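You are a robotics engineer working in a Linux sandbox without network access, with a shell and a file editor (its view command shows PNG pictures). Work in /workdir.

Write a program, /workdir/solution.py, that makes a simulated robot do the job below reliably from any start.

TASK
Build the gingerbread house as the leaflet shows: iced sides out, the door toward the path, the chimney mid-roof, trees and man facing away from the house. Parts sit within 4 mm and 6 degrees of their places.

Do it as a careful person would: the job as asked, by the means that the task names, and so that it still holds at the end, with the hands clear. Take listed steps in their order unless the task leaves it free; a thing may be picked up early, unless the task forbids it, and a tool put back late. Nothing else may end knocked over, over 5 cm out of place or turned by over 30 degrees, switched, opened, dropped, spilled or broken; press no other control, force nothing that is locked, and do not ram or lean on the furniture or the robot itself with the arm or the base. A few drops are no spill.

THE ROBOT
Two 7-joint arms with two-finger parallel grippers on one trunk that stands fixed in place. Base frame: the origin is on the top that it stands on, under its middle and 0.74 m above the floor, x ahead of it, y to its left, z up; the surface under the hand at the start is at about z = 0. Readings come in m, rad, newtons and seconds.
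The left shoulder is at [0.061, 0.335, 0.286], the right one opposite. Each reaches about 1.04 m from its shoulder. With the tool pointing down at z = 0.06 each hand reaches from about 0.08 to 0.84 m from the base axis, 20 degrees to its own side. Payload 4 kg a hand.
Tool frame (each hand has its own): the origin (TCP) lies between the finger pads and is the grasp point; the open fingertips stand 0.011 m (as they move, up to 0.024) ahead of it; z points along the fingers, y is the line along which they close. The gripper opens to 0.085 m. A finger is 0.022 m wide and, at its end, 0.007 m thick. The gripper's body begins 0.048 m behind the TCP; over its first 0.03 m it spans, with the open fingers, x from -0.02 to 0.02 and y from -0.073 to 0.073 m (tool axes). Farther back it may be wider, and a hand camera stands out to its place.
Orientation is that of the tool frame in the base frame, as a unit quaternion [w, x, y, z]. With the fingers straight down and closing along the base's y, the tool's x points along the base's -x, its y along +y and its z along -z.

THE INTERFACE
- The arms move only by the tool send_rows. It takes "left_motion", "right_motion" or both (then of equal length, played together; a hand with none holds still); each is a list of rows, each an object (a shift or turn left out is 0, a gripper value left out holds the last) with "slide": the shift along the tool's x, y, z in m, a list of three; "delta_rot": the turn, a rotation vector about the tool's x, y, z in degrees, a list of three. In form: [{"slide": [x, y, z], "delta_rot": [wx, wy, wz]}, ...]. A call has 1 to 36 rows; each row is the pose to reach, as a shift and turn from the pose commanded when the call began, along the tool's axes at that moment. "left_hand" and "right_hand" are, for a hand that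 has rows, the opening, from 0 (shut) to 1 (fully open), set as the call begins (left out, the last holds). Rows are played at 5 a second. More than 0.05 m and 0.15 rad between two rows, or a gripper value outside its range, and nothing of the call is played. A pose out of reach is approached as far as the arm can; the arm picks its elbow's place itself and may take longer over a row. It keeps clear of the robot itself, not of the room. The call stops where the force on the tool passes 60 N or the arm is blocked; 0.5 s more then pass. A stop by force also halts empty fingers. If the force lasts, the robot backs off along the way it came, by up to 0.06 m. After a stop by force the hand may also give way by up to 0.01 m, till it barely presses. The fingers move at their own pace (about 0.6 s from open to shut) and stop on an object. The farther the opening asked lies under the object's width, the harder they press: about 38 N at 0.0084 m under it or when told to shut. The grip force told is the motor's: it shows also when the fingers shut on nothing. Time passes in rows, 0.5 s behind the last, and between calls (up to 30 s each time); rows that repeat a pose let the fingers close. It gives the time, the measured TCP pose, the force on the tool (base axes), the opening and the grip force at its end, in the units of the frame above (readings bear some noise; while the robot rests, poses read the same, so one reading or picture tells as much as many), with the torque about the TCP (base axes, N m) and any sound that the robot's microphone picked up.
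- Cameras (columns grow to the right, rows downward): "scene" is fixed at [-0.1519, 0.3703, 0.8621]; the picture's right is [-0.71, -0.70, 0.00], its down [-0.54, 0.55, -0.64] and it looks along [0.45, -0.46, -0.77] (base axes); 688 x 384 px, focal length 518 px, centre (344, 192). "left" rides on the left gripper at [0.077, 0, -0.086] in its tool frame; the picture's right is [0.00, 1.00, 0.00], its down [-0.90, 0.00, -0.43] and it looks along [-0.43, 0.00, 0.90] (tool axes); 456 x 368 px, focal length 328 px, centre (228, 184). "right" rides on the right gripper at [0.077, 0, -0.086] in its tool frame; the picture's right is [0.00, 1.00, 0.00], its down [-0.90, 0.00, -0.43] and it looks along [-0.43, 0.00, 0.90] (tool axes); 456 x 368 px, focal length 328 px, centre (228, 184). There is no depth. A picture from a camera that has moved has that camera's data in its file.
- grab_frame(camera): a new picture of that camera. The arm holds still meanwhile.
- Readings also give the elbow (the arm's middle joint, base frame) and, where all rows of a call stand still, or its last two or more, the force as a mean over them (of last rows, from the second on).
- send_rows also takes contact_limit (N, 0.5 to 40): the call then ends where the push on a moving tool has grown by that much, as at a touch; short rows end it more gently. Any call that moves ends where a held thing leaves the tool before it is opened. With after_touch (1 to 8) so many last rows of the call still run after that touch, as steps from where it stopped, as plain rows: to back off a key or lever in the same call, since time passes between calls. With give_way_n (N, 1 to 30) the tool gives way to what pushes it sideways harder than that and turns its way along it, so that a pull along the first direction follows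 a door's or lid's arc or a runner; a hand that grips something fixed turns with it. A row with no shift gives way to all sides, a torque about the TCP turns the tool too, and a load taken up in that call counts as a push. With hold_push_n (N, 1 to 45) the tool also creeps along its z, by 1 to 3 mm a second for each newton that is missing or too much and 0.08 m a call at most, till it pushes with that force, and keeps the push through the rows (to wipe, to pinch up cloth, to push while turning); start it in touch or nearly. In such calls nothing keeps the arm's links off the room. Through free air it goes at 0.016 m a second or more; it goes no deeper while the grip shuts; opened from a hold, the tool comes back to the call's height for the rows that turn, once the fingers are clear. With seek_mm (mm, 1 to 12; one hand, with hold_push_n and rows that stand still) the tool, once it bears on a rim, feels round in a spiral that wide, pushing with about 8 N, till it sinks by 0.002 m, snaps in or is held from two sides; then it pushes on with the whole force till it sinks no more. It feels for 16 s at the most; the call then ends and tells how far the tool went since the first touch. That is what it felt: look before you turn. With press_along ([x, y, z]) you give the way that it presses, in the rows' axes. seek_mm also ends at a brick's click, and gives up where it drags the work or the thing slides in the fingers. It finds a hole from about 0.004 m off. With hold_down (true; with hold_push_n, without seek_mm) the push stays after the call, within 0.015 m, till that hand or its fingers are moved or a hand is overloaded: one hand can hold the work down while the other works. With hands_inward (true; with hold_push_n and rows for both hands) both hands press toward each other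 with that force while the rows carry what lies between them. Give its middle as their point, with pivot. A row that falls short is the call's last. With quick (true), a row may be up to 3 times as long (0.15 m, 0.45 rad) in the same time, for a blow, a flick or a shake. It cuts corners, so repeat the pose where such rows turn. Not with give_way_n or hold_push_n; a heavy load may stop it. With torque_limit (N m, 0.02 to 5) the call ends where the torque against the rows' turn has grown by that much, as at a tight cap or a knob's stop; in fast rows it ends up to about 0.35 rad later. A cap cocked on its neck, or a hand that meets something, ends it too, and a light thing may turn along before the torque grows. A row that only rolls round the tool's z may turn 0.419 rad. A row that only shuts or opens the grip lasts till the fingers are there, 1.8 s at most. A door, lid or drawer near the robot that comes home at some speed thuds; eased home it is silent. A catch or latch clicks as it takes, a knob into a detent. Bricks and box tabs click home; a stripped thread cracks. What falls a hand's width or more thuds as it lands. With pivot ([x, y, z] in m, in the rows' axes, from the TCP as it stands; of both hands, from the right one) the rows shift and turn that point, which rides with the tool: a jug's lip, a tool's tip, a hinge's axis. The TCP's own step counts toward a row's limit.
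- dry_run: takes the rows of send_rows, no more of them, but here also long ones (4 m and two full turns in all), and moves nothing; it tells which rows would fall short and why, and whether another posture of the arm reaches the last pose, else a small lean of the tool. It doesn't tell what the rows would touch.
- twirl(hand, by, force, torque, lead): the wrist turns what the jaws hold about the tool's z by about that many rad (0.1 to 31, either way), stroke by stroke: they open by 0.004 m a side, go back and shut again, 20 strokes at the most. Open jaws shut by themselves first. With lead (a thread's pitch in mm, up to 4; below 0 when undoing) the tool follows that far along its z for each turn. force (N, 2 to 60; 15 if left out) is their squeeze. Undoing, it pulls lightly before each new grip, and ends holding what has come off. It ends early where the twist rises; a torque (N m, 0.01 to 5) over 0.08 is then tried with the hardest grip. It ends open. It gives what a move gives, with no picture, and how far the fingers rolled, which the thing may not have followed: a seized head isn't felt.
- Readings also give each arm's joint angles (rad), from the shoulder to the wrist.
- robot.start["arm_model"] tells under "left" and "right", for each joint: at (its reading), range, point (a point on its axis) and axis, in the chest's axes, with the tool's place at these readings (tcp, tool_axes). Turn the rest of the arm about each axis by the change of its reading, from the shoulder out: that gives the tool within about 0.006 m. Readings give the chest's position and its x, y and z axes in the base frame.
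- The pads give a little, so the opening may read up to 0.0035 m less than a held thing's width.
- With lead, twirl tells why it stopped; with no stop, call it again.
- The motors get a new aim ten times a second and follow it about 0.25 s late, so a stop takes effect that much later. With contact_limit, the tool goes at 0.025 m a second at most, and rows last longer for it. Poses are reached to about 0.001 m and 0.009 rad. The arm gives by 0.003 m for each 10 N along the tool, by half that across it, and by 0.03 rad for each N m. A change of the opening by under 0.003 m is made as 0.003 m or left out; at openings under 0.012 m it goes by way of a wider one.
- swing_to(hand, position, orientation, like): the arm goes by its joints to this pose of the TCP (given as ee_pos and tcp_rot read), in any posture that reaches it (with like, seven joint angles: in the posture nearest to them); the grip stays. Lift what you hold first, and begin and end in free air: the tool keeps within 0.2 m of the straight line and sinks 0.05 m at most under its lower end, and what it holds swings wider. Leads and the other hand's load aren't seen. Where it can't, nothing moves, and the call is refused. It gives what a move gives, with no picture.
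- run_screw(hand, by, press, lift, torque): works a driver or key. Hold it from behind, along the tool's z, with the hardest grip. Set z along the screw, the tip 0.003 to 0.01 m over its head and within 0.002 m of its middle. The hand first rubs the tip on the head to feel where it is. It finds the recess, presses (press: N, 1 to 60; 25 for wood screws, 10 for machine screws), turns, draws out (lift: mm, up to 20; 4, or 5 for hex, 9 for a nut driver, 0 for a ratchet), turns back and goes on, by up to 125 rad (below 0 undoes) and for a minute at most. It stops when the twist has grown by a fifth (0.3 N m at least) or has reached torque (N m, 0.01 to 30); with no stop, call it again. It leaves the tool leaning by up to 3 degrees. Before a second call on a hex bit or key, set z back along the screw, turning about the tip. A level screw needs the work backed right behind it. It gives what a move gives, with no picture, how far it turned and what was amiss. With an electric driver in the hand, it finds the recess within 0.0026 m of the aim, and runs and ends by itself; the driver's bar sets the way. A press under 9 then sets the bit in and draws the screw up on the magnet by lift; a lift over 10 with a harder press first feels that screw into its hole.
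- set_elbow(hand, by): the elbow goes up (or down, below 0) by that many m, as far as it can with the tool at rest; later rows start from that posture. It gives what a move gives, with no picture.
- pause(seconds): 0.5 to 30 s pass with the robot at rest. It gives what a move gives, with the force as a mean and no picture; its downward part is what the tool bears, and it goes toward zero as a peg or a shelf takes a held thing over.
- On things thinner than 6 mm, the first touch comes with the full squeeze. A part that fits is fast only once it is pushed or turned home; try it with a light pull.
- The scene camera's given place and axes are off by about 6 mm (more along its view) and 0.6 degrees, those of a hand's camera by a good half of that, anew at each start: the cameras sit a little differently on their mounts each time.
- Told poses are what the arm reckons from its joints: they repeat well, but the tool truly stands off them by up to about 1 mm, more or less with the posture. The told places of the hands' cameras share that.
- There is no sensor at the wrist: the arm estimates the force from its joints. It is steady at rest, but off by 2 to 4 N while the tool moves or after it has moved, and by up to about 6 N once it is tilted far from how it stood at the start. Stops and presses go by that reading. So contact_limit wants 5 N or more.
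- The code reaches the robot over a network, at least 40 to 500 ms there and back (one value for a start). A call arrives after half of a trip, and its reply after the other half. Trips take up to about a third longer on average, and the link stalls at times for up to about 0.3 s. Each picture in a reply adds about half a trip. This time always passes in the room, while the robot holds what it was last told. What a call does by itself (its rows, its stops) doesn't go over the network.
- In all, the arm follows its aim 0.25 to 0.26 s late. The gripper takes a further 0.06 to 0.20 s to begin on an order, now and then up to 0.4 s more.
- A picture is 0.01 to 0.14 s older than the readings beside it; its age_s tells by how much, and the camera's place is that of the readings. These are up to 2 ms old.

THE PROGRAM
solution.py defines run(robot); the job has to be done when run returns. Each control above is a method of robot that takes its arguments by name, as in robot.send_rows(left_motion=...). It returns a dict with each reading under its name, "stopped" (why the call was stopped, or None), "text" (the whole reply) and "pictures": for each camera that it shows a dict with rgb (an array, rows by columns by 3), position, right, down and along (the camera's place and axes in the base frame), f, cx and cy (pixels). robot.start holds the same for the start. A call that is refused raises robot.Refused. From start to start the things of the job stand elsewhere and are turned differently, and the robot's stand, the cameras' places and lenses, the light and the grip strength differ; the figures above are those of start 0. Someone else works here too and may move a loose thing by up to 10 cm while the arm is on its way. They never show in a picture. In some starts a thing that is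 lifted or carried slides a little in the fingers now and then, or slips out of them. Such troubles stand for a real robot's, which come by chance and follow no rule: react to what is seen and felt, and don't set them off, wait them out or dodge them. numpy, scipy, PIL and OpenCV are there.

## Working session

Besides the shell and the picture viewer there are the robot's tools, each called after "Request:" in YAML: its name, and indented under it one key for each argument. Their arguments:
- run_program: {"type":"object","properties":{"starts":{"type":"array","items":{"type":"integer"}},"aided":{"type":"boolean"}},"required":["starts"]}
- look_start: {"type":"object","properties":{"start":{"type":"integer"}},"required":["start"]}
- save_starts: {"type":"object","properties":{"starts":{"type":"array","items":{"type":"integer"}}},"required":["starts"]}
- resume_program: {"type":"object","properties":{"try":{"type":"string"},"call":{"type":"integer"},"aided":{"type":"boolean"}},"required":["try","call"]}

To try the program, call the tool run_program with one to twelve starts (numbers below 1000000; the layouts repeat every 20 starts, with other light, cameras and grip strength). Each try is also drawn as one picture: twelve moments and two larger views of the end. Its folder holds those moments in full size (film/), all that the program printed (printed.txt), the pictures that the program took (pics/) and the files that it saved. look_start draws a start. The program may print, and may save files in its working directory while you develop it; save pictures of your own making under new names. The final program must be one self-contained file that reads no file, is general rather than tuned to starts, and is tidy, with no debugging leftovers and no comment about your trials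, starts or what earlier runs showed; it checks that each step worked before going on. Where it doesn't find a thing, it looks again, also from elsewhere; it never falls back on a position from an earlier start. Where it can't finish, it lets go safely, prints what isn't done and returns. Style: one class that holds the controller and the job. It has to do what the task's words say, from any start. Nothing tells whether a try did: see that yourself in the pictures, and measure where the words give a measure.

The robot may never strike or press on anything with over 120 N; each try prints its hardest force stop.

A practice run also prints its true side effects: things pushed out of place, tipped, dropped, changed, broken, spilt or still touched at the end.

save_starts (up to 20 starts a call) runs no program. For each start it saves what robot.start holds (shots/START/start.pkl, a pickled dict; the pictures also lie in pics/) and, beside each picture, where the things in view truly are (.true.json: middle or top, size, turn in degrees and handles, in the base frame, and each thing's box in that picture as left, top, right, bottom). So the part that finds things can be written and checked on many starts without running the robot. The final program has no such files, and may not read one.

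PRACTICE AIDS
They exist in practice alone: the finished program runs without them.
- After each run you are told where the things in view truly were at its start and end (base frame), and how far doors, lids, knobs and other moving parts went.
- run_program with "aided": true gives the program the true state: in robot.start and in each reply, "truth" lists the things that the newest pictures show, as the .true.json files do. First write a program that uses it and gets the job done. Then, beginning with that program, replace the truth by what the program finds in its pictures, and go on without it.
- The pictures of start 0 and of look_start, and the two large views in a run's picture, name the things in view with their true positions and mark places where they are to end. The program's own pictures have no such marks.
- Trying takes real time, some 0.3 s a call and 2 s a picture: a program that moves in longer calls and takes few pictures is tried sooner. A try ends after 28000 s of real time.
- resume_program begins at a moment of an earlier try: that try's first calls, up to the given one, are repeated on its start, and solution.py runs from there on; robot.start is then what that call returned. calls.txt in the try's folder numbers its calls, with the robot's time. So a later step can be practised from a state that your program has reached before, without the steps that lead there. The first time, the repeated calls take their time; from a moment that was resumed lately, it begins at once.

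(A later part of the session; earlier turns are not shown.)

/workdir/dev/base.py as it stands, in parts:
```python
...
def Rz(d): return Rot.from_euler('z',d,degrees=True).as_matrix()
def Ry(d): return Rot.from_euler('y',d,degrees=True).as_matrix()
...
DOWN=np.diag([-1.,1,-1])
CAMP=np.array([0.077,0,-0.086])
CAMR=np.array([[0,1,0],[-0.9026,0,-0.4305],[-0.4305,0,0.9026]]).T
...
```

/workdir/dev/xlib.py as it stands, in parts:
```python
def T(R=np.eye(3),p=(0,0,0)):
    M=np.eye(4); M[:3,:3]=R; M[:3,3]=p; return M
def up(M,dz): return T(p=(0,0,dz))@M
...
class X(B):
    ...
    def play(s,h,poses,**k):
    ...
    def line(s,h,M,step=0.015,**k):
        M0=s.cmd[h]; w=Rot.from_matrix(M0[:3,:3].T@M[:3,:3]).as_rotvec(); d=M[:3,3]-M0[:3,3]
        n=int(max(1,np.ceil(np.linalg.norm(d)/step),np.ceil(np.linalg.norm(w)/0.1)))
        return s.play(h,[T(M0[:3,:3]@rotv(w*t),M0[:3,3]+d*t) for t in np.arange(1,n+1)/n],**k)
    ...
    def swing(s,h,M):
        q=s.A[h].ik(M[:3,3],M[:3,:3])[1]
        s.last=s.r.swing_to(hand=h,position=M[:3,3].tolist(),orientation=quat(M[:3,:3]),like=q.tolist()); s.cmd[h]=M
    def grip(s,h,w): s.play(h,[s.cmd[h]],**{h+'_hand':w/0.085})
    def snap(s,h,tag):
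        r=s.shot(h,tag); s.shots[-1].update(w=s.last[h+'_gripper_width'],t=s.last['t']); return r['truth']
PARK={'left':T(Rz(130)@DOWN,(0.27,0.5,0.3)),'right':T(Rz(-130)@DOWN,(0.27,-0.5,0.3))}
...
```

```bash
cd /workdir; cat > dev/anom.py <<'E'
import sys,re,numpy as np
for d in sys.argv[1:]:
    print('==',d); cur=''
    for l in open(d+'/log.txt'):
        l=l.rstrip()
        if not l.startswith(' '): cur=l.split('[')[0]+l.split(']')[-1]; continue
        m=re.match(r'\s+(lifted|over) \S+ \[(.*?)\] (\S+) (\S+) \[.*?\] w (\S+)',l)
        bad=False
        if m:
            e=np.array(m.group(2).split(),float); bad=abs(e).max()>1.6 or (float(m.group(4))>1 and not(m.group(1)=='over' and 'roof' in cur and abs(float(m.group(4))-38)<2))
            if 'roof' in cur and m.group(1)=='over': bad=True
        m=re.match(r'\s+w (\S+) (\S+)',l)
        if m: bad=float(m.group(2))>8 or float(m.group(2))<3
        m=re.match(r'\s+seat \[(.*?)\]',l)
        if m: bad=abs(np.array(m.group(1).split(),float)).max()>1.5
        if 'MOVED' in l or 'EXTRA' in l or ('STOP' in l and 'as much as was asked' not in l): bad=True
        if bad: print(cur,'|',l[:170])
E
python3 dev/anom.py runs/010_start2[4-9] runs/010_start30;  python3 dev/anom.py runs/010_start22 | head -12
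```

```text
== runs/010_start24
wall  right 0.55 71.7 |   w 0.0056 8.1 [1.5, 1.8, -0.2]
wall  right 0.55 71.7 |    lifted 88.7 [-0.2 -0.6 -5.4] -89.0 0 [0.12, 0.183] w 0.0056 [4.0, 1.2, -1.6]
wall  right 0.55 71.7 |    over 94.8 [ 1.1 -0.8 -5.5] 1.0 0 [0.032, 0.095] w 0.0056 [2.0, 0.9, -0.7]
wall  right 0.55 71.7 |   seat [-0.3 -0.3  5.5] [2.5, 1.0, -1.4]
wall  right 0.42 102.5 |    over 125.4 [-0.5 -0.3 -4.1] -179.0 0 [0.033, 0.096] w 0.0056 [2.6, 0.1, 0.7]
wall  right 0.42 102.5 |   seat [0.2 0.2 4.4] [1.5, 0.3, 1.1]
door gable  left 0.18 133.2 |   w 0.0044 33.8 [-0.1, 0.3, 0.3]
window gable  left 0.36 171.7 |    lifted 190.8 [ -0.7  -0.1 -20.3] -89.0 0 [0.105, 0.205] w 0.0056 [-0.4, 0.0, 0.0]
window gable  left 0.36 171.7 |    over 199.5 [ -1.2   0.1 -25.6] 91.0 0 [0.065, 0.166] w 0.0056 [-0.3, -0.5, -0.1]
window gable  left 0.36 171.7 |   seat [ 0.3 -0.1 25.9] [0.2, 0.8, 1.6]
roof  left 0.77 209.0 |   w 0.0175 10.9 [-0.6, -0.1, 1.2]
roof  left 0.77 209.0 |    over 229.7 [-0.5  0.5  0.6] 1.0 38 [0.098, 0.16] w 0.0175 [-1.2, -0.7, 0.6]
roof  left 1.67 236.9 |   w 0.0175 10.4 [-0.7, 0.2, 0.4]
roof  left 1.67 236.9 |    over 266.2 [ 0.3 -4.6 -5.5] 152.0 30 [0.085, 0.16] w 0.0168 [1.0, 1.0, -0.4]
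roof  left 1.67 236.9 |   seat [ 0.3  0.4 13. ] [1.4, 0.6, -0.7]
== runs/010_start25
door gable  left 0.15 122.5 |   w 0.004 36.4 [-0.7, 0.1, 0.3]
roof  left 0.92 194.3 |    over 215.7 [0.1 0.2 0.5] -1.0 38 [0.098, 0.16] w 0.0179 [1.1, -0.4, -1.5]
roof  left 1.41 221.9 |    over 253.5 [ 3.6 -3.2 -5.6] 144.0 24 [0.087, 0.158] w 0.0172 [-0.5, -0.2, 0.4]
roof  left 1.41 221.9 |   seat [ 0.2 -0.5 13.9] [-0.7, 0.6, 0.5]
chimney  left 0.74 258.7 |   w 0.0231 8.1 [0.7, 0.3, 1.1]
tree  left 0.52 287.9 |   w 0.0044 37.3 [-0.2, -0.1, -0.4]
== runs/010_start26
wall  right 0.55 69.0 |   w 0.004 34.1 [-0.6, 0.1, -0.7]
wall  right 0.42 96.9 |   seat [-0.6  0.2  6.6] [-0.4, -0.7, -0.3]
door gable  left 0.16 125.2 |   w 0.0044 34.5 [1.5, -0.9, 0.5]
window gable  left 0.37 167.4 |    over 188.1 [ 0.3  0.8 -6.1] 90.0 0 [0.086, 0.186] w 0.0055 [2.2, -0.4, 0.6]
window gable  left 0.37 167.4 |   seat [ 0.4 -0.3  5.3] [1.6, -1.1, 0.2]
roof  left 1.0 198.2 |   w 0.0176 11.0 [2.4, -0.5, -0.1]
roof  left 1.0 198.2 |    over 217.6 [1.1 0.5 0.5] -1.0 38 [0.098, 0.16] w 0.0176 [0.9, -3.4, -1.2]
roof  right 1.19 224.0 |    over 252.1 [-0.1 -0.3  1.2] 180.0 38 [0.097, 0.16] w 0.018 [0.4, 1.1, -0.6]
tree  left 0.52 290.0 |   STOP 310.1 stopped in row 4 (left hand): the held thing left the tool; the commanded pose is now the measured one [  0.1   0.5 -61.1] [1.6, -0.9, -0.5] [1.258, 0.908, -
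tree  left 0.52 290.0 |    lifted 310.1 [  1.    0.5 -76.9] -90.0 0 [0.012, 0.078] w 0.0048 [1.6, -0.9, -0.5]
tree  left 0.52 290.0 |    over 315.8 [ -24.9 -216.7  -25.5] -90.0 0 [0.012, 0.078] w 0.0048 [2.8, -0.5, -0.7]
tree  left 0.26 322.8 |    lifted 336.4 [  0.   -0.5 -13.2] -90.0 0 [0.137, 0.203] w 0.0055 [1.8, -1.8, -0.5]
tree  left 0.26 322.8 |    over 340.3 [ -0.3  -1.3 -12.7] -90.0 0 [0.025, 0.091] w 0.0055 [0.8, -2.0, -1.2]
tree  left 0.26 322.8 |   seat [ 0.3 -0.1 12.3] [2.7, -0.6, -0.5]
== runs/010_start27
wall  right 0.59 72.5 |    lifted 91.0 [  0.3   0.8 -12.9] -90.0 0 [0.113, 0.176] w 0.0056 [1.8, -1.5, -1.4]
wall  right 0.59 72.5 |    over 100.5 [  0.3   0.7 -12.4] 84.0 2 [0.026, 0.092] w 0.0056 [-0.8, -4.2, 3.6]
wall  right 0.59 72.5 |   seat [-0.  -0.2  9.7] [2.1, -0.6, -0.8]
wall  right 0.32 107.5 |    over 131.6 [ 0.5  0.5 -5.1] -96.0 0 [0.032, 0.096] w 0.0056 [0.1, -0.3, -0.3]
wall  right 0.32 107.5 |   seat [ 0.1 -0.   4.9] [1.7, -0.2, -1.0]
roof  left 0.89 208.0 |    over 235.5 [0.2 0.6 0.3] 84.0 38 [0.098, 0.16] w 0.0181 [2.5, -2.3, 0.9]
roof  right 0.6 242.4 |    over 274.1 [ 4.3 -0.3 -5.2] -98.0 36 [0.091, 0.156] w 0.017 [0.0, -1.5, -0.8]
roof  right 0.6 242.4 |   seat [-0.1  0.4  5. ] [-0.4, -2.6, -1.7]
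== runs/010_start28
wall  right 0.55 69.7 |   w 0.0056 8.1 [-0.3, -0.7, 0.3]
roof  left 0.58 203.7 |   w 0.018 10.2 [0.3, -0.3, 1.8]
roof  left 0.58 203.7 |   STOP 221.7 stopped in row 14 (left hand): the held thing left the tool; the commanded pose is now the measured one [ -5.2 -20.6  -0.2] [0.4, -0.3, 0.4] [1.257, 0.827, 0
roof  left 0.58 203.7 |    over 223.2 [   9.5 -146.8 -107.1] 64.0 166 [0.003, 0.042] w 0.0156 [0.8, -0.9, 1.4]
roof  left 1.7 229.7 |   MOVED [0.423, -0.146, 0.023] [0.424, -0.146, 0.023] -90.0
roof  left 1.7 229.7 |   STOP 242.0 None [ 0.3 -0.6  3.5] [0.1, 1.5, 7.4] [0.902, 0.942, -0.033, 1.227, 0.031, 0.976, 0.635] 0.0416
roof  left 1.7 229.7 |   STOP 244.8 None [-0.3  0.9 -3.8] [0.7, 0.3, 0.4] [0.901, 0.918, -0.035, 1.237, 0.031, 0.984, 0.632] 0.0176
roof  left 1.7 229.7 |    lifted 247.3 [ 0.4  1.  -6.2] -91.0 7 [0.14, 0.177] w 0.0176 [0.0, 0.2, -0.5]
roof  left 1.7 229.7 |    over 258.5 [ 1.1 -3.5 -4.1] 175.0 40 [0.089, 0.16] w 0.0176 [-0.6, 1.1, 0.0]
roof  left 1.7 229.7 |   seat [-1.   0.5  9.2] [-0.4, 2.6, 0.7]
tree  right 0.58 307.4 |   w 0.0056 9.0 [0.2, 0.9, 0.8]
tree  right 0.58 307.4 |    over 326.0 [ 0.4 -0.4 -5.3] -90.0 1 [0.032, 0.099] w 0.0056 [-0.4, -0.9, -0.5]
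tree  right 0.58 307.4 |   seat [-0.2  0.2  5.2] [1.1, 0.2, 0.6]
== runs/010_start29
wall  right 0.55 69.2 |   seat [-0.1  0.4  7.3] [-1.7, -0.6, 0.3]
door gable  left 0.18 126.5 |   seat [-0.4  0.7  4.6] [-0.4, 1.0, 1.0]
roof  left 0.87 201.5 |    over 221.3 [0.4 0.5 0.2] 1.0 38 [0.098, 0.16] w 0.0178 [2.3, -2.3, 2.3]
roof  right 1.4 227.9 |    over 256.3 [ 0.8 -0.3  0.5] -179.0 38 [0.098, 0.16] w 0.0178 [-1.8, 2.5, -1.5]
== runs/010_start30
wall  right 0.55 69.2 |   w 0.0044 21.8 [-0.4, 0.5, 1.4]
wall  right 0.55 69.2 |   seat [-0.6  0.4  5.9] [0.3, -0.2, 0.5]
roof  left 0.99 199.9 |    over 219.1 [ 0.  -0.4  0.8] 0.0 38 [0.098, 0.16] w 0.018 [-1.1, -0.3, -2.1]
roof  right 1.22 225.5 |    over 251.2 [ 1.1 -3.6 -5.6] -179.0 36 [0.092, 0.155] w 0.0177 [-0.6, -1.5, 0.3]
roof  right 1.22 225.5 |   seat [0.2 0.8 2. ] [-0.4, -1.4, -0.3]
tree  left 0.52 286.8 |   w 0.0051 22.3 [0.3, -1.5, -0.6]
tree  left 0.26 328.0 |    lifted 341.0 [ 0.2 -0.1 -2.9] -90.0 0 [0.147, 0.213] w 0.0054 [-0.3, -0.3, -2.7]
tree  left 0.26 328.0 |    over 344.9 [ 0.1 -0.5 -3.5] -90.0 0 [0.034, 0.1] w 0.0054 [0.1, 0.1, 0.8]
tree  left 0.26 328.0 |   STOP 347.0 None [ 0.7 -0.9  3.1] [-0.8, 1.9, 5.4] [1.077, 0.613, -0.016, 1.801, 0.016, 0.726, 0.469] 0.0054
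tree  left 0.26 328.0 |   seat [ 0.7 -0.9  2.1] [-0.8, 1.9, 5.4]
== runs/010_start22
wall  right 0.39 70.6 |   w 0.0057 8.2 [-1.2, 1.1, 1.3]
wall  right 0.61 98.8 |    lifted 111.8 [ 0.7  0.1 -5.9] -91.0 0 [0.12, 0.183] w 0.0057 [0.1, 0.6, -0.9]
wall  right 0.61 98.8 |    over 120.8 [ 0.  -0.4 -5.2] 88.0 0 [0.033, 0.096] w 0.0057 [0.5, 0.7, 0.8]
wall  right 0.61 98.8 |   seat [0.3 0.5 4.9] [0.2, 0.6, 0.8]
window gable  left 0.35 175.9 |   STOP 199.9 None [0.7 3.7 6.8] [-0.3, 9.0, 12.6] [1.063, 0.501, 0.164, 1.574, -0.073, 1.101, -0.841] 0.0129
window gable  left 0.35 175.9 |    over 199.9 [ 3.  25.  -1.8] -5.0 42 [0.107, 0.187] w 0.0129 [-0.3, 9.0, 12.6]
window gable  left 0.35 175.9 |   seat [-0.2 -3.8 23.5] [0.5, -0.2, 2.0]
roof  left 0.85 208.7 |   MOVED [0.323, -0.167, 0.023] [0.318, -0.209, 0.023] -89.0
roof  left 0.85 208.7 |   w 0.016 0.0 [0.7, 0.6, -0.5]
roof  left 0.85 208.7 |   STOP 219.8 None [ 1.4 -7.4 21.5] [-0.3, -2.9, 29.0] [1.133, 0.89, 0.01, 1.201, -0.01, 1.035, -1.136] 0.0156
roof  left 0.85 208.7 |   STOP 221.9 None [ -1.6   6.3 -21.7] [-0.4, 0.2, -1.2] [1.131, 0.792, 0.014, 1.138, -0.007, 1.223, -1.134] 0.016
```

```bash
cd /workdir; cat > dev/ex9.py <<'E'
    import sys; sys.stdout=open('log.txt','w',buffering=1)
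    b.swing('right',PARK['right'])
    h='left'
    def camera(h,tgt,dist,yaw,tilt):
        R=Rz(yaw)@Ry(tilt)@DOWN; return T(R,np.array(tgt)-dist*R@CAMR[:,2]-R@CAMP)
    b.swing(h,camera(h,(0.34,0.2,0.02),0.36,90,0)); tr=b.snap(h,'s')
    def get(n): return sorted([t for t in tr if n in t['name']],key=lambda t:t['centre'][0])
    rng=np.random.default_rng(int(b.r.start['left_ee_pos'][0]*1e5))
    for n,t,z in (('wall',get('wall')[1],0.075),('door',get('door')[0],0.108),('window',get('window')[0],0.108)):
        c=np.array(t['centre']); R=Rz(t['yaw']+180)@DOWN
        M=T(R,[c[0],c[1],z]); b.swing(h,up(M,0.12)); b.line(h,M,**{h+'_hand':26/85})
        for k in range(24):
            off=rng.choice([-1.5,-0.75,0,0.75,1.5]); yaw=rng.choice([0,0,2.5]); mode=rng.choice(['direct','two','near']); ask=rng.choice([4.5,4.8])
            N=M@T(Rz(yaw),(0,off/1000,0)); b.play(h,[N,N],**{h+'_hand':(13 if mode=='near' else 26)/85})
            if mode=='two': b.play(h,[N]*2,**{h+'_hand':7.8/85})
            b.play(h,[N]*3,**{h+'_hand':ask/85})
            print(n,off,yaw,mode,ask,round(b.last[h+'_gripper_width']*1000,1),b.last[h+'_gripper_force'])
            b.grip(h,0.016)
        b.line(h,up(M,0.12))
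E
cat dev/base.py dev/kin.py dev/xlib.py dev/ex9.py > solution.py; python3 -c "import solution"
```

```text
(no output)
```

Request:
run_program:
  starts: [24,25,26,30]
  aided: true

```text
start 24: the program ran to its end; ended at 363 s after 256 calls; force stops 0; side effects: none; picture: runs/011_start24/film.png
truly, at the start (base frame, m): cake board middle [0.322, 0.021, 0.022], turned -89.0 degrees; gingerbread wall middle [0.23, 0.21, 0.044], turned -89.0 degrees; gingerbread wall middle [0.29, 0.211, 0.044], turned -89.0 degrees; gingerbread door gable middle [0.355, 0.217, 0.062], turned -89.0 degrees; gingerbread window gable middle [0.425, 0.218, 0.062], turned -89.0 degrees; gingerbread roof middle [0.329, -0.169, 0.023], turned -89.0 degrees; gingerbread roof middle [0.429, -0.167, 0.023], turned -89.0 degrees; gingerbread chimney middle [0.282, -0.337, 0.015], turned 90.0 degrees; gingerbread tree middle [0.25, -0.125, 0.045], turned -89.0 degrees; gingerbread man middle [0.251, -0.192, 0.042], turned -89.0 degrees; gingerbread tree middle [0.252, -0.26, 0.045], turned -89.0 degrees; leaflet middle [0.6, -0.175, 0.133], turned -90.0 degrees; yellow t-shirt middle [0.624, 0.186, 0.035], its own corners (two of the hem, then the upper outer ends) [[0.648, 0.126, 0.001], [0.601, 0.177, 0.001], [0.635, 0.292, 0.001], [0.663, 0.21, 0.001]], the middle of its top edge [0.645, 0.202, 0.077], 17% lying open; parts board middle [0.327, 0.021, 0.011], turned -89.0 degrees
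truly, at the end (base frame, m): cake board middle [0.322, 0.021, 0.022], turned -89.0 degrees; gingerbread wall middle [0.23, 0.21, 0.044], turned -89.0 degrees; gingerbread wall middle [0.29, 0.21, 0.044], turned -91.0 degrees; gingerbread door gable middle [0.354, 0.217, 0.062], turned -89.0 degrees; gingerbread window gable middle [0.425, 0.218, 0.062], turned -90.0 degrees; gingerbread roof middle [0.329, -0.169, 0.023], turned -89.0 degrees; gingerbread roof middle [0.429, -0.167, 0.023], turned -89.0 degrees; gingerbread chimney middle [0.282, -0.337, 0.015], turned 90.0 degrees; gingerbread tree middle [0.249, -0.125, 0.045], turned -89.0 degrees; gingerbread man middle [0.25, -0.192, 0.042], turned -89.0 degrees; gingerbread tree middle [0.251, -0.26, 0.045], turned -89.0 degrees; yellow t-shirt middle [0.624, 0.186, 0.035], its own corners (two of the hem, then the upper outer ends) [[0.648, 0.126, 0.001], [0.601, 0.177, 0.001], [0.635, 0.292, 0.001], [0.663, 0.21, 0.001]], the middle of its top edge [0.645, 0.202, 0.077], 17% lying open; parts board middle [0.327, 0.021, 0.011], turned -89.0 degrees

start 25: the program ran to its end; ended at 312 s after 247 calls; force stops 0; side effects: none; picture: runs/011_start25/film.png
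truly, at the start (base frame, m): cake board middle [0.326, 0.006, 0.022], turned -91.0 degrees; gingerbread wall middle [0.24, 0.197, 0.044], turned -91.0 degrees; gingerbread wall middle [0.3, 0.196, 0.044], turned -91.0 degrees; gingerbread door gable middle [0.365, 0.2, 0.062], turned -91.0 degrees; gingerbread window gable middle [0.435, 0.198, 0.062], turned -91.0 degrees; gingerbread roof middle [0.326, -0.185, 0.023], turned -91.0 degrees; gingerbread roof middle [0.426, -0.187, 0.023], turned -91.0 degrees; gingerbread chimney middle [0.284, -0.305, 0.033], turned 61.0 degrees; gingerbread tree middle [0.248, -0.138, 0.045], turned -91.0 degrees; gingerbread man middle [0.247, -0.205, 0.042], turned -91.0 degrees; gingerbread tree middle [0.246, -0.273, 0.045], turned -91.0 degrees; leaflet middle [0.6, -0.175, 0.133], turned -90.0 degrees; yellow t-shirt middle [0.624, 0.186, 0.035], its own corners (two of the hem, then the upper outer ends) [[0.648, 0.126, 0.001], [0.601, 0.177, 0.001], [0.635, 0.292, 0.001], [0.663, 0.21, 0.001]], the middle of its top edge [0.645, 0.202, 0.077], 17% lying open; parts board middle [0.331, 0.005, 0.011], turned -91.0 degrees
truly, at the end (base frame, m): cake board middle [0.326, 0.006, 0.022], turned -91.0 degrees; gingerbread wall middle [0.24, 0.197, 0.044], turned -91.0 degrees; gingerbread wall middle [0.299, 0.197, 0.044], turned -91.0 degrees; gingerbread door gable middle [0.365, 0.2, 0.062], turned -92.0 degrees; gingerbread window gable middle [0.435, 0.198, 0.062], turned -91.0 degrees; gingerbread roof middle [0.326, -0.185, 0.023], turned -91.0 degrees; gingerbread roof middle [0.426, -0.187, 0.023], turned -91.0 degrees; gingerbread chimney middle [0.284, -0.305, 0.033], turned 61.0 degrees; gingerbread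 tree middle [0.248, -0.138, 0.045], turned -91.0 degrees; gingerbread man middle [0.247, -0.205, 0.042], turned -91.0 degrees; gingerbread tree middle [0.245, -0.273, 0.045], turned -91.0 degrees; yellow t-shirt middle [0.624, 0.186, 0.035], its own corners (two of the hem, then the upper outer ends) [[0.648, 0.126, 0.001], [0.601, 0.177, 0.001], [0.635, 0.292, 0.001], [0.663, 0.21, 0.001]], the middle of its top edge [0.645, 0.202, 0.077], 17% lying open; parts board middle [0.331, 0.005, 0.011], turned -91.0 degrees; leaflet middle [0.6, -0.175, 0.133], turned -90.0 degrees

start 26: the program ran to its end; ended at 358 s after 249 calls; force stops 0; side effects: none; picture: runs/011_start26/film.png
truly, at the start (base frame, m): cake board middle [0.319, 0.002, 0.022], turned -90.0 degrees; gingerbread wall middle [0.23, 0.192, 0.044], turned -90.0 degrees; gingerbread wall middle [0.29, 0.192, 0.044], turned -90.0 degrees; gingerbread door gable middle [0.355, 0.197, 0.062], turned -90.0 degrees; gingerbread window gable middle [0.425, 0.196, 0.062], turned -90.0 degrees; gingerbread roof middle [0.322, -0.188, 0.023], turned -90.0 degrees; gingerbread roof middle [0.422, -0.189, 0.023], turned -90.0 degrees; gingerbread chimney middle [0.438, -0.299, 0.033], turned 62.0 degrees; gingerbread tree middle [0.243, -0.143, 0.045], turned -90.0 degrees; gingerbread man middle [0.243, -0.21, 0.042], turned -90.0 degrees; gingerbread tree middle [0.242, -0.278, 0.045], turned -90.0 degrees; leaflet middle [0.595, -0.157, 0.133], turned -88.0 degrees; yellow t-shirt middle [0.624, 0.186, 0.035], its own corners (two of the hem, then the upper outer ends) [[0.648, 0.126, 0.001], [0.601, 0.177, 0.001], [0.635, 0.292, 0.001], [0.663, 0.21, 0.001]], the middle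 of its top edge [0.645, 0.202, 0.077], 17% lying open; parts board middle [0.324, 0.002, 0.011], turned -90.0 degrees
truly, at the end (base frame, m): cake board middle [0.319, 0.002, 0.022], turned -90.0 degrees; gingerbread wall middle [0.23, 0.192, 0.044], turned -90.0 degrees; gingerbread wall middle [0.29, 0.192, 0.044], turned -92.0 degrees; gingerbread door gable middle [0.354, 0.197, 0.062], turned -90.0 degrees; gingerbread window gable middle [0.425, 0.196, 0.062], turned -90.0 degrees; gingerbread roof middle [0.322, -0.188, 0.023], turned -90.0 degrees; gingerbread roof middle [0.422, -0.189, 0.023], turned -90.0 degrees; gingerbread chimney middle [0.438, -0.299, 0.033], turned 62.0 degrees; gingerbread tree middle [0.243, -0.143, 0.045], turned -90.0 degrees; gingerbread man middle [0.243, -0.21, 0.042], turned -90.0 degrees; gingerbread tree middle [0.242, -0.278, 0.045], turned -90.0 degrees; yellow t-shirt middle [0.624, 0.186, 0.035], its own corners (two of the hem, then the upper outer ends) [[0.648, 0.126, 0.001], [0.601, 0.177, 0.001], [0.635, 0.292, 0.001], [0.663, 0.21, 0.001]], the middle of its top edge [0.645, 0.202, 0.077], 17% lying open; parts board middle [0.324, 0.002, 0.011], turned -90.0 degrees; leaflet middle [0.595, -0.157, 0.133], turned -88.0 degrees

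start 30: the program ran to its end; ended at 327 s after 252 calls; force stops 0; side effects: none; picture: runs/011_start30/film.png
truly, at the start (base frame, m): cake board middle [0.32, 0.003, 0.022], turned -90.0 degrees; gingerbread wall middle [0.231, 0.193, 0.044], turned -90.0 degrees; gingerbread wall middle [0.291, 0.193, 0.044], turned -90.0 degrees; gingerbread door gable middle [0.356, 0.198, 0.062], turned -90.0 degrees; gingerbread window gable middle [0.426, 0.197, 0.062], turned -90.0 degrees; gingerbread roof middle [0.32, -0.174, 0.023], turned 97.0 degrees; gingerbread roof middle [0.423, -0.188, 0.023], turned -90.0 degrees; gingerbread chimney middle [0.41, -0.299, 0.033], turned -172.0 degrees; gingerbread man middle [0.244, -0.209, 0.042], turned -90.0 degrees; gingerbread tree middle [0.244, -0.277, 0.045], turned -90.0 degrees; leaflet middle [0.6, -0.175, 0.133], turned -90.0 degrees; yellow t-shirt middle [0.624, 0.186, 0.035], its own corners (two of the hem, then the upper outer ends) [[0.648, 0.126, 0.001], [0.601, 0.177, 0.001], [0.635, 0.292, 0.001], [0.663, 0.21, 0.001]], the middle of its top edge [0.645, 0.202, 0.077], 17% lying open; parts board middle [0.325, 0.003, 0.011], turned -90.0 degrees
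truly, at the end (base frame, m): cake board middle [0.32, 0.003, 0.022], turned -90.0 degrees; gingerbread wall middle [0.231, 0.193, 0.044], turned -90.0 degrees; gingerbread wall middle [0.291, 0.193, 0.044], turned -92.0 degrees; gingerbread door gable middle [0.356, 0.197, 0.062], turned -90.0 degrees; gingerbread window gable middle [0.426, 0.197, 0.062], turned -90.0 degrees; gingerbread roof middle [0.32, -0.174, 0.023], turned 97.0 degrees; gingerbread roof middle [0.423, -0.188, 0.023], turned -90.0 degrees; gingerbread chimney middle [0.41, -0.299, 0.033], turned -172.0 degrees; gingerbread man middle [0.244, -0.209, 0.042], turned -90.0 degrees; gingerbread tree middle [0.244, -0.277, 0.045], turned -90.0 degrees; yellow t-shirt middle [0.624, 0.186, 0.035], its own corners (two of the hem, then the upper outer ends) [[0.648, 0.126, 0.001], [0.601, 0.177, 0.001], [0.635, 0.292, 0.001], [0.663, 0.21, 0.001]], the middle of its top edge [0.645, 0.202, 0.077], 17% lying open; parts board middle [0.325, 0.003, 0.011], turned -90.0 degrees; leaflet middle [0.6, -0.175, 0.133], turned -90.0 degrees
```

```bash
cd /workdir; python3 - <<'E'
import glob,collections,numpy as np
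D=[]
for d in sorted(glob.glob('runs/011_*')):
    L=[l.split() for l in open(d+'/log.txt') if not l.startswith(' ')]
    D+=L
    for n in('wall','door','window'): print(d[-7:],n,' '.join(f"{l[3][0]}{l[4][-1]}:{l[5]}/{float(l[6]):.0f}" for l in L if l[0]==n))
for i in range(5):
    g=collections.defaultdict(list)
    for l in D: g[l[i]].append(float(l[6]))
    print({k:(len(v),int((np.array(v)>14).sum()),int((np.array(v)<2).sum())) for k,v in sorted(g.items())})
E
```

```text
start24 wall t5:4.8/34 t5:4.8/5 n8:4.8/6 n8:4.8/5 t8:4.4/34 t5:4.8/5 d8:4.8/5 d8:4.8/5 d8:4.8/5 n8:4.8/5 t5:4.8/6 d8:4.8/5 d8:4.8/6 n5:4.8/5 t5:4.8/5 n8:5.2/6 t5:4.8/5 d8:4.8/5 d5:4.8/5 t5:4.8/5 d5:4.8/6 n5:4.8/5 t8:5.2/4 d8:4.8/5
start24 door n8:5.6/6 n5:5.6/7 n5:5.6/6 t5:6.0/6 n5:5.6/6 n5:5.6/7 t8:5.6/6 t5:5.6/8 t8:5.6/7 t8:6.0/5 n5:5.6/6 d5:5.6/6 d8:5.6/7 n5:6.0/6 n5:6.0/7 d5:5.6/6 n8:5.6/7 d8:6.0/6 t8:5.6/6 t8:6.0/5 t8:6.0/6 n5:5.6/6 d5:6.0/7 d8:5.6/7
start24 window t8:5.6/7 d5:6.0/7 t8:6.0/6 n5:5.6/7 t8:5.6/5 t5:5.6/6 d5:6.0/6 d8:5.6/7 t8:6.0/7 t5:6.0/6 n5:6.0/7 t5:6.0/6 d8:5.6/6 t8:6.0/5 t8:5.6/6 t8:5.6/5 t8:5.6/6 d5:5.6/7 n5:5.6/7 d5:5.6/6 d5:5.6/6 n8:6.0/6 n8:5.6/6 n5:6.0/7
start25 wall d8:6.4/5 n5:5.6/7 n8:5.6/7 d8:5.6/7 d5:6.0/8 n5:5.6/7 d8:6.0/8 d5:5.6/7 t8:6.0/7 t8:5.6/8 d8:6.0/8 d5:5.6/7 d8:6.0/7 d5:5.6/7 t8:6.0/6 n8:5.6/7 d5:6.0/7 t5:5.6/8 d5:5.6/7 n8:6.0/8 d8:5.6/7 d8:6.0/8 d8:6.0/7 n5:6.0/7
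start25 door t8:6.0/8 d8:5.6/7 n8:6.0/7 t8:5.6/7 d5:6.0/7 n5:6.0/7 n5:6.0/7 n8:6.0/8 d8:6.0/7 d8:6.0/7 t5:5.6/7 t8:5.6/5 d8:5.6/7 t5:5.6/6 d8:6.0/8 d8:5.6/7 n8:6.0/7 n5:5.6/7 d5:5.6/8 n8:5.6/7 d5:5.6/7 t8:5.6/8 d5:5.6/7 t5:6.0/7
start25 window d8:5.6/7 d8:5.6/8 n5:5.6/7 d5:6.0/8 d8:5.6/7 n5:5.6/7 d5:5.6/7 n5:5.6/8 d5:5.6/7 n8:5.6/7 t8:5.6/6 t5:5.6/7 t8:4.0/38 t8:4.0/6 n5:4.0/5 n8:4.0/6 d5:4.4/5 t5:4.0/5 n8:4.0/6 t8:4.0/5 n8:4.0/5 t8:4.0/5 d8:4.0/5 t8:4.0/6
start26 wall d5:4.0/34 d8:4.4/5 d5:4.4/4 n8:4.4/4 t5:4.4/5 n5:4.4/5 n5:4.4/5 n5:4.4/5 t8:4.4/4 n8:4.4/5 n5:4.4/5 d5:4.4/5 t5:4.4/3 t8:4.4/4 t5:4.4/3 d5:4.4/5 t8:4.4/4 d5:4.4/5 t8:4.4/4 t5:4.4/5 t5:4.4/5 t5:4.4/5 n8:4.4/5 n5:4.4/5
start26 door t8:5.9/7 t8:4.8/35 n5:4.4/5 n5:4.4/6 d8:4.4/5 n5:4.4/5 t5:4.4/5 n5:4.4/5 d5:4.4/5 n5:4.4/5 d5:4.8/5 t5:4.8/4 n8:4.4/5 d8:4.4/5 n5:4.8/6 d5:4.4/5 d8:4.4/6 n5:4.8/5 d8:4.4/5 d5:4.8/6 d5:4.4/5 n5:4.4/5 t8:4.4/5 t5:4.4/4
start26 window t5:5.9/7 n5:5.9/7 t5:5.9/6 d8:5.5/7 t5:5.5/7 n8:5.5/6 d5:5.5/7 t8:5.5/5 d5:5.5/6 n8:5.5/6 n8:5.5/6 n5:5.9/6 d5:5.5/6 n5:5.5/6 n8:5.5/6 d8:5.5/7 d8:5.5/6 d5:5.9/6 t8:5.9/6 n5:5.9/7 n8:5.5/7 n5:5.9/6 n5:5.5/7 d5:5.5/7
start30 wall n5:4.8/20 n5:4.8/3 t8:4.8/3 n8:4.8/3 d5:4.8/3 t5:4.8/2 d8:4.8/4 t8:4.8/3 d8:4.8/3 n8:4.8/3 d5:4.8/3 t5:4.8/3 n5:4.8/3 t5:5.1/3 d5:4.8/3 d5:5.4/4 n8:4.8/3 d5:4.8/3 t5:4.8/4 d5:5.1/4 t8:5.1/3 n5:4.8/3 t8:5.1/3 d5:4.8/3
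start30 door d8:6.1/4 n8:6.1/4 n8:6.1/4 d8:6.1/5 t8:6.1/4 n8:6.1/4 n8:6.1/4 t8:6.1/5 d8:6.1/4 t8:6.1/4 t8:6.1/4 t8:6.1/4 d5:6.1/5 t8:6.1/2 d5:6.1/4 n8:6.1/4 d8:6.1/4 t5:6.1/4 n5:6.1/4 t5:5.4/23 n5:6.1/4 n5:6.1/4 n5:5.4/4 d5:6.1/5
start30 window d8:6.1/5 d8:6.1/4 d8:6.1/4 d5:6.1/4 t8:6.1/4 d5:6.1/4 d8:6.1/4 d5:6.1/4 d8:6.1/4 n8:6.5/5 n5:6.1/4 t5:6.1/4 n5:6.1/4 t8:6.1/4 t8:6.1/3 t5:5.4/23 t5:6.1/4 d8:6.1/4 d5:6.1/5 n8:6.1/4 t5:6.1/4 d8:6.1/4 d8:6.1/5 t5:6.1/4
{'door': (96, 2, 0), 'wall': (96, 4, 0), 'window': (96, 2, 0)}
{'-0.75': (53, 1, 0), '-1.5': (56, 2, 0), '0.0': (67, 2, 0), '0.75': (58, 1, 0), '1.5': (54, 2, 0)}
{'0.0': (190, 6, 0), '2.5': (98, 2, 0)}
{'direct': (105, 1, 0), 'near': (91, 1, 0), 'two': (92, 6, 0)}
{'4.5': (147, 5, 0), '4.8': (141, 3, 0)}
```

```bash
cd /workdir; cat > dev/ex10.py <<'E'
    import sys; sys.stdout=open('log.txt','w',buffering=1)
    b.swing('right',PARK['right'])
    h='left'
    def camera(h,tgt,dist,yaw,tilt):
        R=Rz(yaw)@Ry(tilt)@DOWN; return T(R,np.array(tgt)-dist*R@CAMR[:,2]-R@CAMP)
    b.swing(h,camera(h,(0.34,0.2,0.02),0.36,90,0)); tr=b.snap(h,'s')
    b.swing(h,camera(h,(0.3,-0.18,0.02),0.36,90,0)); tr2=b.snap(h,'s')
    def get(n,tr=tr): return sorted([t for t in tr if n in t['name']],key=lambda t:t['centre'][0])
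    rng=np.random.default_rng(int(b.r.start['left_ee_pos'][0]*1e5))
    SEQ={'A':[85,26],'B':[85,16,26],'C':[85,4.5,26],'D':[36,28],'E':[85,14],'F':[85,0,26],'G':[85,4.5,16]}
    P=[('tree',t,0.074) for t in get('tree',tr2)]+[('man',get('man',tr2)[0],0.073),('wall',get('wall')[1],0.075),('door',get('door')[0],0.108),('window',get('window')[0],0.108)]
    for n,t,z in P:
        c=np.array(t['centre']); R=Rz(t['yaw']+180)@DOWN
        M=T(R,[c[0],c[1],z]); b.swing(h,up(M,0.12)); U=up(M,0.045); b.line(h,U,0.03)
        for mode in list(rng.permutation(list(SEQ)))+['A','A']:
            ws=[]
            for w in SEQ[mode]: b.play(h,[U]*2,**{h+'_hand':w/85}); ws.append(round(b.last[h+'_gripper_width']*1000,1))
            b.line(h,M,0.025)
            b.play(h,[M]*3,**{h+'_hand':4.5/85}); f=b.last[h+'_gripper_force']
            print(n,mode,round(b.last[h+'_gripper_width']*1000,1),f,ws)
            b.grip(h,0.016); b.line(h,U,0.025)
            if f>14: break
        b.line(h,up(M,0.12),0.03)
E
cat dev/base.py dev/kin.py dev/xlib.py dev/ex10.py > solution.py; python3 -c "import solution"
```

```text
(no output)
```

Request:
run_program:
  starts: [24,25,26,30]
  aided: true

```text
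start 24: the program ran to its end; ended at 197 s after 129 calls; force stops 0; side effects: none; picture: runs/012_start24/film.png
truly, at the start (base frame, m): cake board middle [0.322, 0.021, 0.022], turned -89.0 degrees; gingerbread wall middle [0.23, 0.21, 0.044], turned -89.0 degrees; gingerbread wall middle [0.29, 0.211, 0.044], turned -89.0 degrees; gingerbread door gable middle [0.355, 0.217, 0.062], turned -89.0 degrees; gingerbread window gable middle [0.425, 0.218, 0.062], turned -89.0 degrees; gingerbread roof middle [0.329, -0.169, 0.023], turned -89.0 degrees; gingerbread roof middle [0.429, -0.167, 0.023], turned -89.0 degrees; gingerbread chimney middle [0.282, -0.337, 0.015], turned 90.0 degrees; gingerbread tree middle [0.25, -0.125, 0.045], turned -89.0 degrees; gingerbread man middle [0.251, -0.192, 0.042], turned -89.0 degrees; gingerbread tree middle [0.252, -0.26, 0.045], turned -89.0 degrees; leaflet middle [0.6, -0.175, 0.133], turned -90.0 degrees; yellow t-shirt middle [0.624, 0.186, 0.035], its own corners (two of the hem, then the upper outer ends) [[0.648, 0.126, 0.001], [0.601, 0.177, 0.001], [0.635, 0.292, 0.001], [0.663, 0.21, 0.001]], the middle of its top edge [0.645, 0.202, 0.077], 17% lying open; parts board middle [0.327, 0.021, 0.011], turned -89.0 degrees
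truly, at the end (base frame, m): cake board middle [0.322, 0.021, 0.022], turned -89.0 degrees; gingerbread wall middle [0.23, 0.21, 0.044], turned -89.0 degrees; gingerbread wall middle [0.289, 0.211, 0.044], turned -89.0 degrees; gingerbread door gable middle [0.371, 0.217, 0.06], turned -89.0 degrees; gingerbread window gable middle [0.424, 0.218, 0.062], turned -89.0 degrees; gingerbread roof middle [0.329, -0.169, 0.023], turned -89.0 degrees; gingerbread roof middle [0.429, -0.167, 0.023], turned -89.0 degrees; gingerbread chimney middle [0.282, -0.337, 0.015], turned 90.0 degrees; gingerbread tree middle [0.249, -0.125, 0.045], turned -89.0 degrees; gingerbread man middle [0.25, -0.192, 0.042], turned -89.0 degrees; gingerbread tree middle [0.251, -0.26, 0.045], turned -89.0 degrees; yellow t-shirt middle [0.624, 0.186, 0.035], its own corners (two of the hem, then the upper outer ends) [[0.648, 0.126, 0.001], [0.601, 0.177, 0.001], [0.635, 0.292, 0.001], [0.663, 0.21, 0.001]], the middle of its top edge [0.645, 0.202, 0.077], 17% lying open; parts board middle [0.327, 0.021, 0.011], turned -89.0 degrees

start 25: the program ran to its end; ended at 213 s after 155 calls; force stops 0; side effects: none; picture: runs/012_start25/film.png
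truly, at the start (base frame, m): cake board middle [0.326, 0.006, 0.022], turned -91.0 degrees; gingerbread wall middle [0.24, 0.197, 0.044], turned -91.0 degrees; gingerbread wall middle [0.3, 0.196, 0.044], turned -91.0 degrees; gingerbread door gable middle [0.365, 0.2, 0.062], turned -91.0 degrees; gingerbread window gable middle [0.435, 0.198, 0.062], turned -91.0 degrees; gingerbread roof middle [0.326, -0.185, 0.023], turned -91.0 degrees; gingerbread roof middle [0.426, -0.187, 0.023], turned -91.0 degrees; gingerbread chimney middle [0.284, -0.305, 0.033], turned 61.0 degrees; gingerbread tree middle [0.248, -0.138, 0.045], turned -91.0 degrees; gingerbread man middle [0.247, -0.205, 0.042], turned -91.0 degrees; gingerbread tree middle [0.246, -0.273, 0.045], turned -91.0 degrees; leaflet middle [0.6, -0.175, 0.133], turned -90.0 degrees; yellow t-shirt middle [0.624, 0.186, 0.035], its own corners (two of the hem, then the upper outer ends) [[0.648, 0.126, 0.001], [0.601, 0.177, 0.001], [0.635, 0.292, 0.001], [0.663, 0.21, 0.001]], the middle of its top edge [0.645, 0.202, 0.077], 17% lying open; parts board middle [0.331, 0.005, 0.011], turned -91.0 degrees
truly, at the end (base frame, m): cake board middle [0.326, 0.006, 0.022], turned -91.0 degrees; gingerbread wall middle [0.24, 0.197, 0.044], turned -91.0 degrees; gingerbread wall middle [0.3, 0.196, 0.044], turned -91.0 degrees; gingerbread door gable middle [0.365, 0.2, 0.062], turned -91.0 degrees; gingerbread roof middle [0.326, -0.185, 0.023], turned -91.0 degrees; gingerbread roof middle [0.426, -0.187, 0.023], turned -91.0 degrees; gingerbread chimney middle [0.335, -0.285, 0.033], turned 60.0 degrees; gingerbread tree middle [0.249, -0.139, 0.045], turned -91.0 degrees; gingerbread man middle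 [0.247, -0.205, 0.042], turned -91.0 degrees; gingerbread tree middle [0.246, -0.273, 0.045], turned -91.0 degrees; yellow t-shirt middle [0.624, 0.186, 0.035], its own corners (two of the hem, then the upper outer ends) [[0.648, 0.126, 0.001], [0.601, 0.177, 0.001], [0.635, 0.292, 0.001], [0.663, 0.21, 0.001]], the middle of its top edge [0.645, 0.202, 0.077], 17% lying open; parts board middle [0.331, 0.005, 0.011], turned -91.0 degrees; leaflet middle [0.6, -0.175, 0.133], turned -90.0 degrees

start 26: the program ran to its end; ended at 115 s after 80 calls; force stops 0; side effects: none; picture: runs/012_start26/film.png
truly, at the start (base frame, m): cake board middle [0.319, 0.002, 0.022], turned -90.0 degrees; gingerbread wall middle [0.23, 0.192, 0.044], turned -90.0 degrees; gingerbread wall middle [0.29, 0.192, 0.044], turned -90.0 degrees; gingerbread door gable middle [0.355, 0.197, 0.062], turned -90.0 degrees; gingerbread window gable middle [0.425, 0.196, 0.062], turned -90.0 degrees; gingerbread roof middle [0.322, -0.188, 0.023], turned -90.0 degrees; gingerbread roof middle [0.422, -0.189, 0.023], turned -90.0 degrees; gingerbread chimney middle [0.438, -0.299, 0.033], turned 62.0 degrees; gingerbread tree middle [0.243, -0.143, 0.045], turned -90.0 degrees; gingerbread man middle [0.243, -0.21, 0.042], turned -90.0 degrees; gingerbread tree middle [0.242, -0.278, 0.045], turned -90.0 degrees; leaflet middle [0.595, -0.157, 0.133], turned -88.0 degrees; yellow t-shirt middle [0.624, 0.186, 0.035], its own corners (two of the hem, then the upper outer ends) [[0.648, 0.126, 0.001], [0.601, 0.177, 0.001], [0.635, 0.292, 0.001], [0.663, 0.21, 0.001]], the middle of its top edge [0.645, 0.202, 0.077], 17% lying open; parts board middle [0.324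, 0.002, 0.011], turned -90.0 degrees
truly, at the end (base frame, m): cake board middle [0.319, 0.002, 0.022], turned -90.0 degrees; gingerbread wall middle [0.23, 0.192, 0.044], turned -90.0 degrees; gingerbread wall middle [0.289, 0.192, 0.044], turned -90.0 degrees; gingerbread roof middle [0.322, -0.188, 0.023], turned -90.0 degrees; gingerbread roof middle [0.422, -0.189, 0.023], turned -90.0 degrees; gingerbread chimney middle [0.438, -0.299, 0.033], turned 62.0 degrees; gingerbread tree middle [0.243, -0.143, 0.045], turned -90.0 degrees; gingerbread man middle [0.243, -0.21, 0.042], turned -90.0 degrees; gingerbread tree middle [0.242, -0.278, 0.045], turned -90.0 degrees; yellow t-shirt middle [0.624, 0.186, 0.035], its own corners (two of the hem, then the upper outer ends) [[0.648, 0.126, 0.001], [0.601, 0.177, 0.001], [0.635, 0.292, 0.001], [0.663, 0.21, 0.001]], the middle of its top edge [0.645, 0.202, 0.077], 17% lying open; parts board middle [0.324, 0.002, 0.011], turned -90.0 degrees; leaflet middle [0.595, -0.157, 0.133], turned -88.0 degrees

start 30: the program ran to its end; ended at 245 s after 175 calls; force stops 0; side effects: none; picture: runs/012_start30/film.png
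truly, at the start (base frame, m): cake board middle [0.32, 0.003, 0.022], turned -90.0 degrees; gingerbread wall middle [0.231, 0.193, 0.044], turned -90.0 degrees; gingerbread wall middle [0.291, 0.193, 0.044], turned -90.0 degrees; gingerbread door gable middle [0.356, 0.198, 0.062], turned -90.0 degrees; gingerbread window gable middle [0.426, 0.197, 0.062], turned -90.0 degrees; gingerbread roof middle [0.32, -0.174, 0.023], turned 97.0 degrees; gingerbread roof middle [0.423, -0.188, 0.023], turned -90.0 degrees; gingerbread chimney middle [0.41, -0.299, 0.033], turned -172.0 degrees; gingerbread man middle [0.244, -0.209, 0.042], turned -90.0 degrees; gingerbread tree middle [0.244, -0.277, 0.045], turned -90.0 degrees; leaflet middle [0.6, -0.175, 0.133], turned -90.0 degrees; yellow t-shirt middle [0.624, 0.186, 0.035], its own corners (two of the hem, then the upper outer ends) [[0.648, 0.126, 0.001], [0.601, 0.177, 0.001], [0.635, 0.292, 0.001], [0.663, 0.21, 0.001]], the middle of its top edge [0.645, 0.202, 0.077], 17% lying open; parts board middle [0.325, 0.003, 0.011], turned -90.0 degrees
truly, at the end (base frame, m): cake board middle [0.32, 0.003, 0.022], turned -90.0 degrees; gingerbread wall middle [0.231, 0.193, 0.044], turned -90.0 degrees; gingerbread wall middle [0.291, 0.193, 0.044], turned -90.0 degrees; gingerbread door gable middle [0.356, 0.198, 0.062], turned -90.0 degrees; gingerbread roof middle [0.32, -0.174, 0.023], turned 97.0 degrees; gingerbread roof middle [0.423, -0.188, 0.023], turned -90.0 degrees; gingerbread chimney middle [0.41, -0.299, 0.033], turned -172.0 degrees; gingerbread tree middle [0.244, -0.142, 0.045], turned -90.0 degrees; gingerbread man middle [0.244, -0.209, 0.042], turned -90.0 degrees; gingerbread tree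 middle [0.244, -0.277, 0.045], turned -90.0 degrees; yellow t-shirt middle [0.624, 0.186, 0.035], its own corners (two of the hem, then the upper outer ends) [[0.648, 0.126, 0.001], [0.601, 0.177, 0.001], [0.635, 0.292, 0.001], [0.663, 0.21, 0.001]], the middle of its top edge [0.645, 0.202, 0.077], 17% lying open; parts board middle [0.325, 0.003, 0.011], turned -90.0 degrees; leaflet middle [0.6, -0.175, 0.133], turned -90.0 degrees
```

```bash
cd /workdir; python3 - <<'E'
import glob,collections,numpy as np
D=[]
for d in sorted(glob.glob('runs/012_*')):
    L=[l.split(None,4) for l in open(d+'/log.txt') if not l.startswith(' ')]
    D+=L
    print(d[-7:],' '.join(f"{l[0][:2]}{l[1]}:{l[2]}/{float(l[3]):.0f}" for l in L))
    print({l[1]:l[4].strip() for l in L})
for i in range(2):
    g=collections.defaultdict(list)
    for l in D: g[l[i]].append(float(l[3]))
    print({k:(len(v),int((np.array(v)>14).sum()),int((np.array(v)<2).sum())) for k,v in sorted(g.items())})
E
```

```text
start24 trG:5.6/6 trC:5.6/8 trB:4.8/34 trG:4.8/34 maD:5.6/7 maA:5.2/35 waG:5.6/7 waF:5.6/6 waC:5.6/6 waE:5.6/5 waA:4.8/34 doD:5.6/6 doG:4.4/34 wiC:5.6/8 wiD:5.6/7 wiG:4.8/34
{'G': '[84.8, 4.4, 16.4]', 'C': '[85.2, 4.8, 25.6]', 'B': '[84.8, 16.0, 26.4]', 'D': '[36.0, 27.9]', 'A': '[85.2, 26.4]', 'F': '[84.8, 0.0, 26.0]', 'E': '[84.8, 14.0]'}
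start25 trE:5.6/7 trG:4.4/38 trB:5.6/8 trF:5.6/7 trG:5.6/7 trA:5.6/5 trD:5.6/7 trC:4.4/38 maB:5.6/8 maA:4.0/38 waA:5.6/5 waG:6.0/6 waE:4.8/38 doB:5.6/4 doD:5.6/8 doG:5.6/8 doF:5.6/7 doC:4.0/37 wiF:5.6/7 wiA:4.0/37
{'E': '[84.8, 13.7]', 'G': '[85.2, 3.6, 15.6]', 'B': '[85.2, 16.4, 26.4]', 'F': '[85.2, 0.0, 26.0]', 'A': '[85.2, 26.4]', 'D': '[36.0, 27.9]', 'C': '[84.8, 5.6, 26.4]'}
start26 trD:4.8/35 trB:4.4/35 maG:5.5/5 maD:5.5/7 maA:3.5/34 waE:4.0/34 doD:5.5/7 doE:4.4/34 wiG:4.4/34
{'D': '[36.1, 27.9]', 'B': '[84.7, 15.6, 25.5]', 'G': '[85.1, 4.4, 16.5]', 'A': '[85.1, 26.4]', 'E': '[85.1, 13.6]'}
start30 trB:6.1/4 trG:5.4/4 trA:6.1/4 trF:6.1/4 trC:4.8/22 trF:6.1/4 trB:5.4/5 trD:5.4/4 trC:5.1/23 maD:6.1/4 maA:5.4/5 maE:6.1/3 maB:6.1/2 maG:5.4/24 waF:5.4/4 waB:5.4/5 waE:5.4/5 waA:6.1/3 waG:5.4/4 waD:5.4/4 waC:4.4/22 doA:5.4/23 wiG:5.4/23
{'B': '[85.3, 16.0, 25.8]', 'G': '[85.3, 5.4, 15.6]', 'A': '[85.3, 26.5]', 'F': '[85.3, 0.0, 25.8]', 'C': '[85.3, 4.4, 26.5]', 'D': '[36.0, 27.9]', 'E': '[85.3, 13.9]'}
{'door': (10, 4, 0), 'man': (12, 4, 0), 'tree': (23, 8, 0), 'wall': (16, 4, 0), 'window': (7, 4, 0)}
{'A': (11, 6, 0), 'B': (9, 2, 0), 'C': (8, 5, 0), 'D': (11, 1, 0), 'E': (7, 3, 0), 'F': (7, 0, 0), 'G': (15, 7, 0)}
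```

```bash
cd /workdir; python3 - <<'E'
s=open('dev/ex10.py').read()
s=s.replace("SEQ={'A':[85,26],'B':[85,16,26],'C':[85,4.5,26],'D':[36,28],'E':[85,14],'F':[85,0,26],'G':[85,4.5,16]}","SEQ={'F':[85,0,26],'H':[85,0,16],'I':[85,0,30,20]}")
s=s.replace("list(rng.permutation(list(SEQ)))+['A','A']","list(rng.permutation(list(SEQ)))*2")
s=s.replace("            if f>14: break\n","")
open('dev/ex11.py','w').write(s)
E
cat dev/base.py dev/kin.py dev/xlib.py dev/ex11.py > solution.py; python3 -c "import solution"
```

```text
(no output)
```

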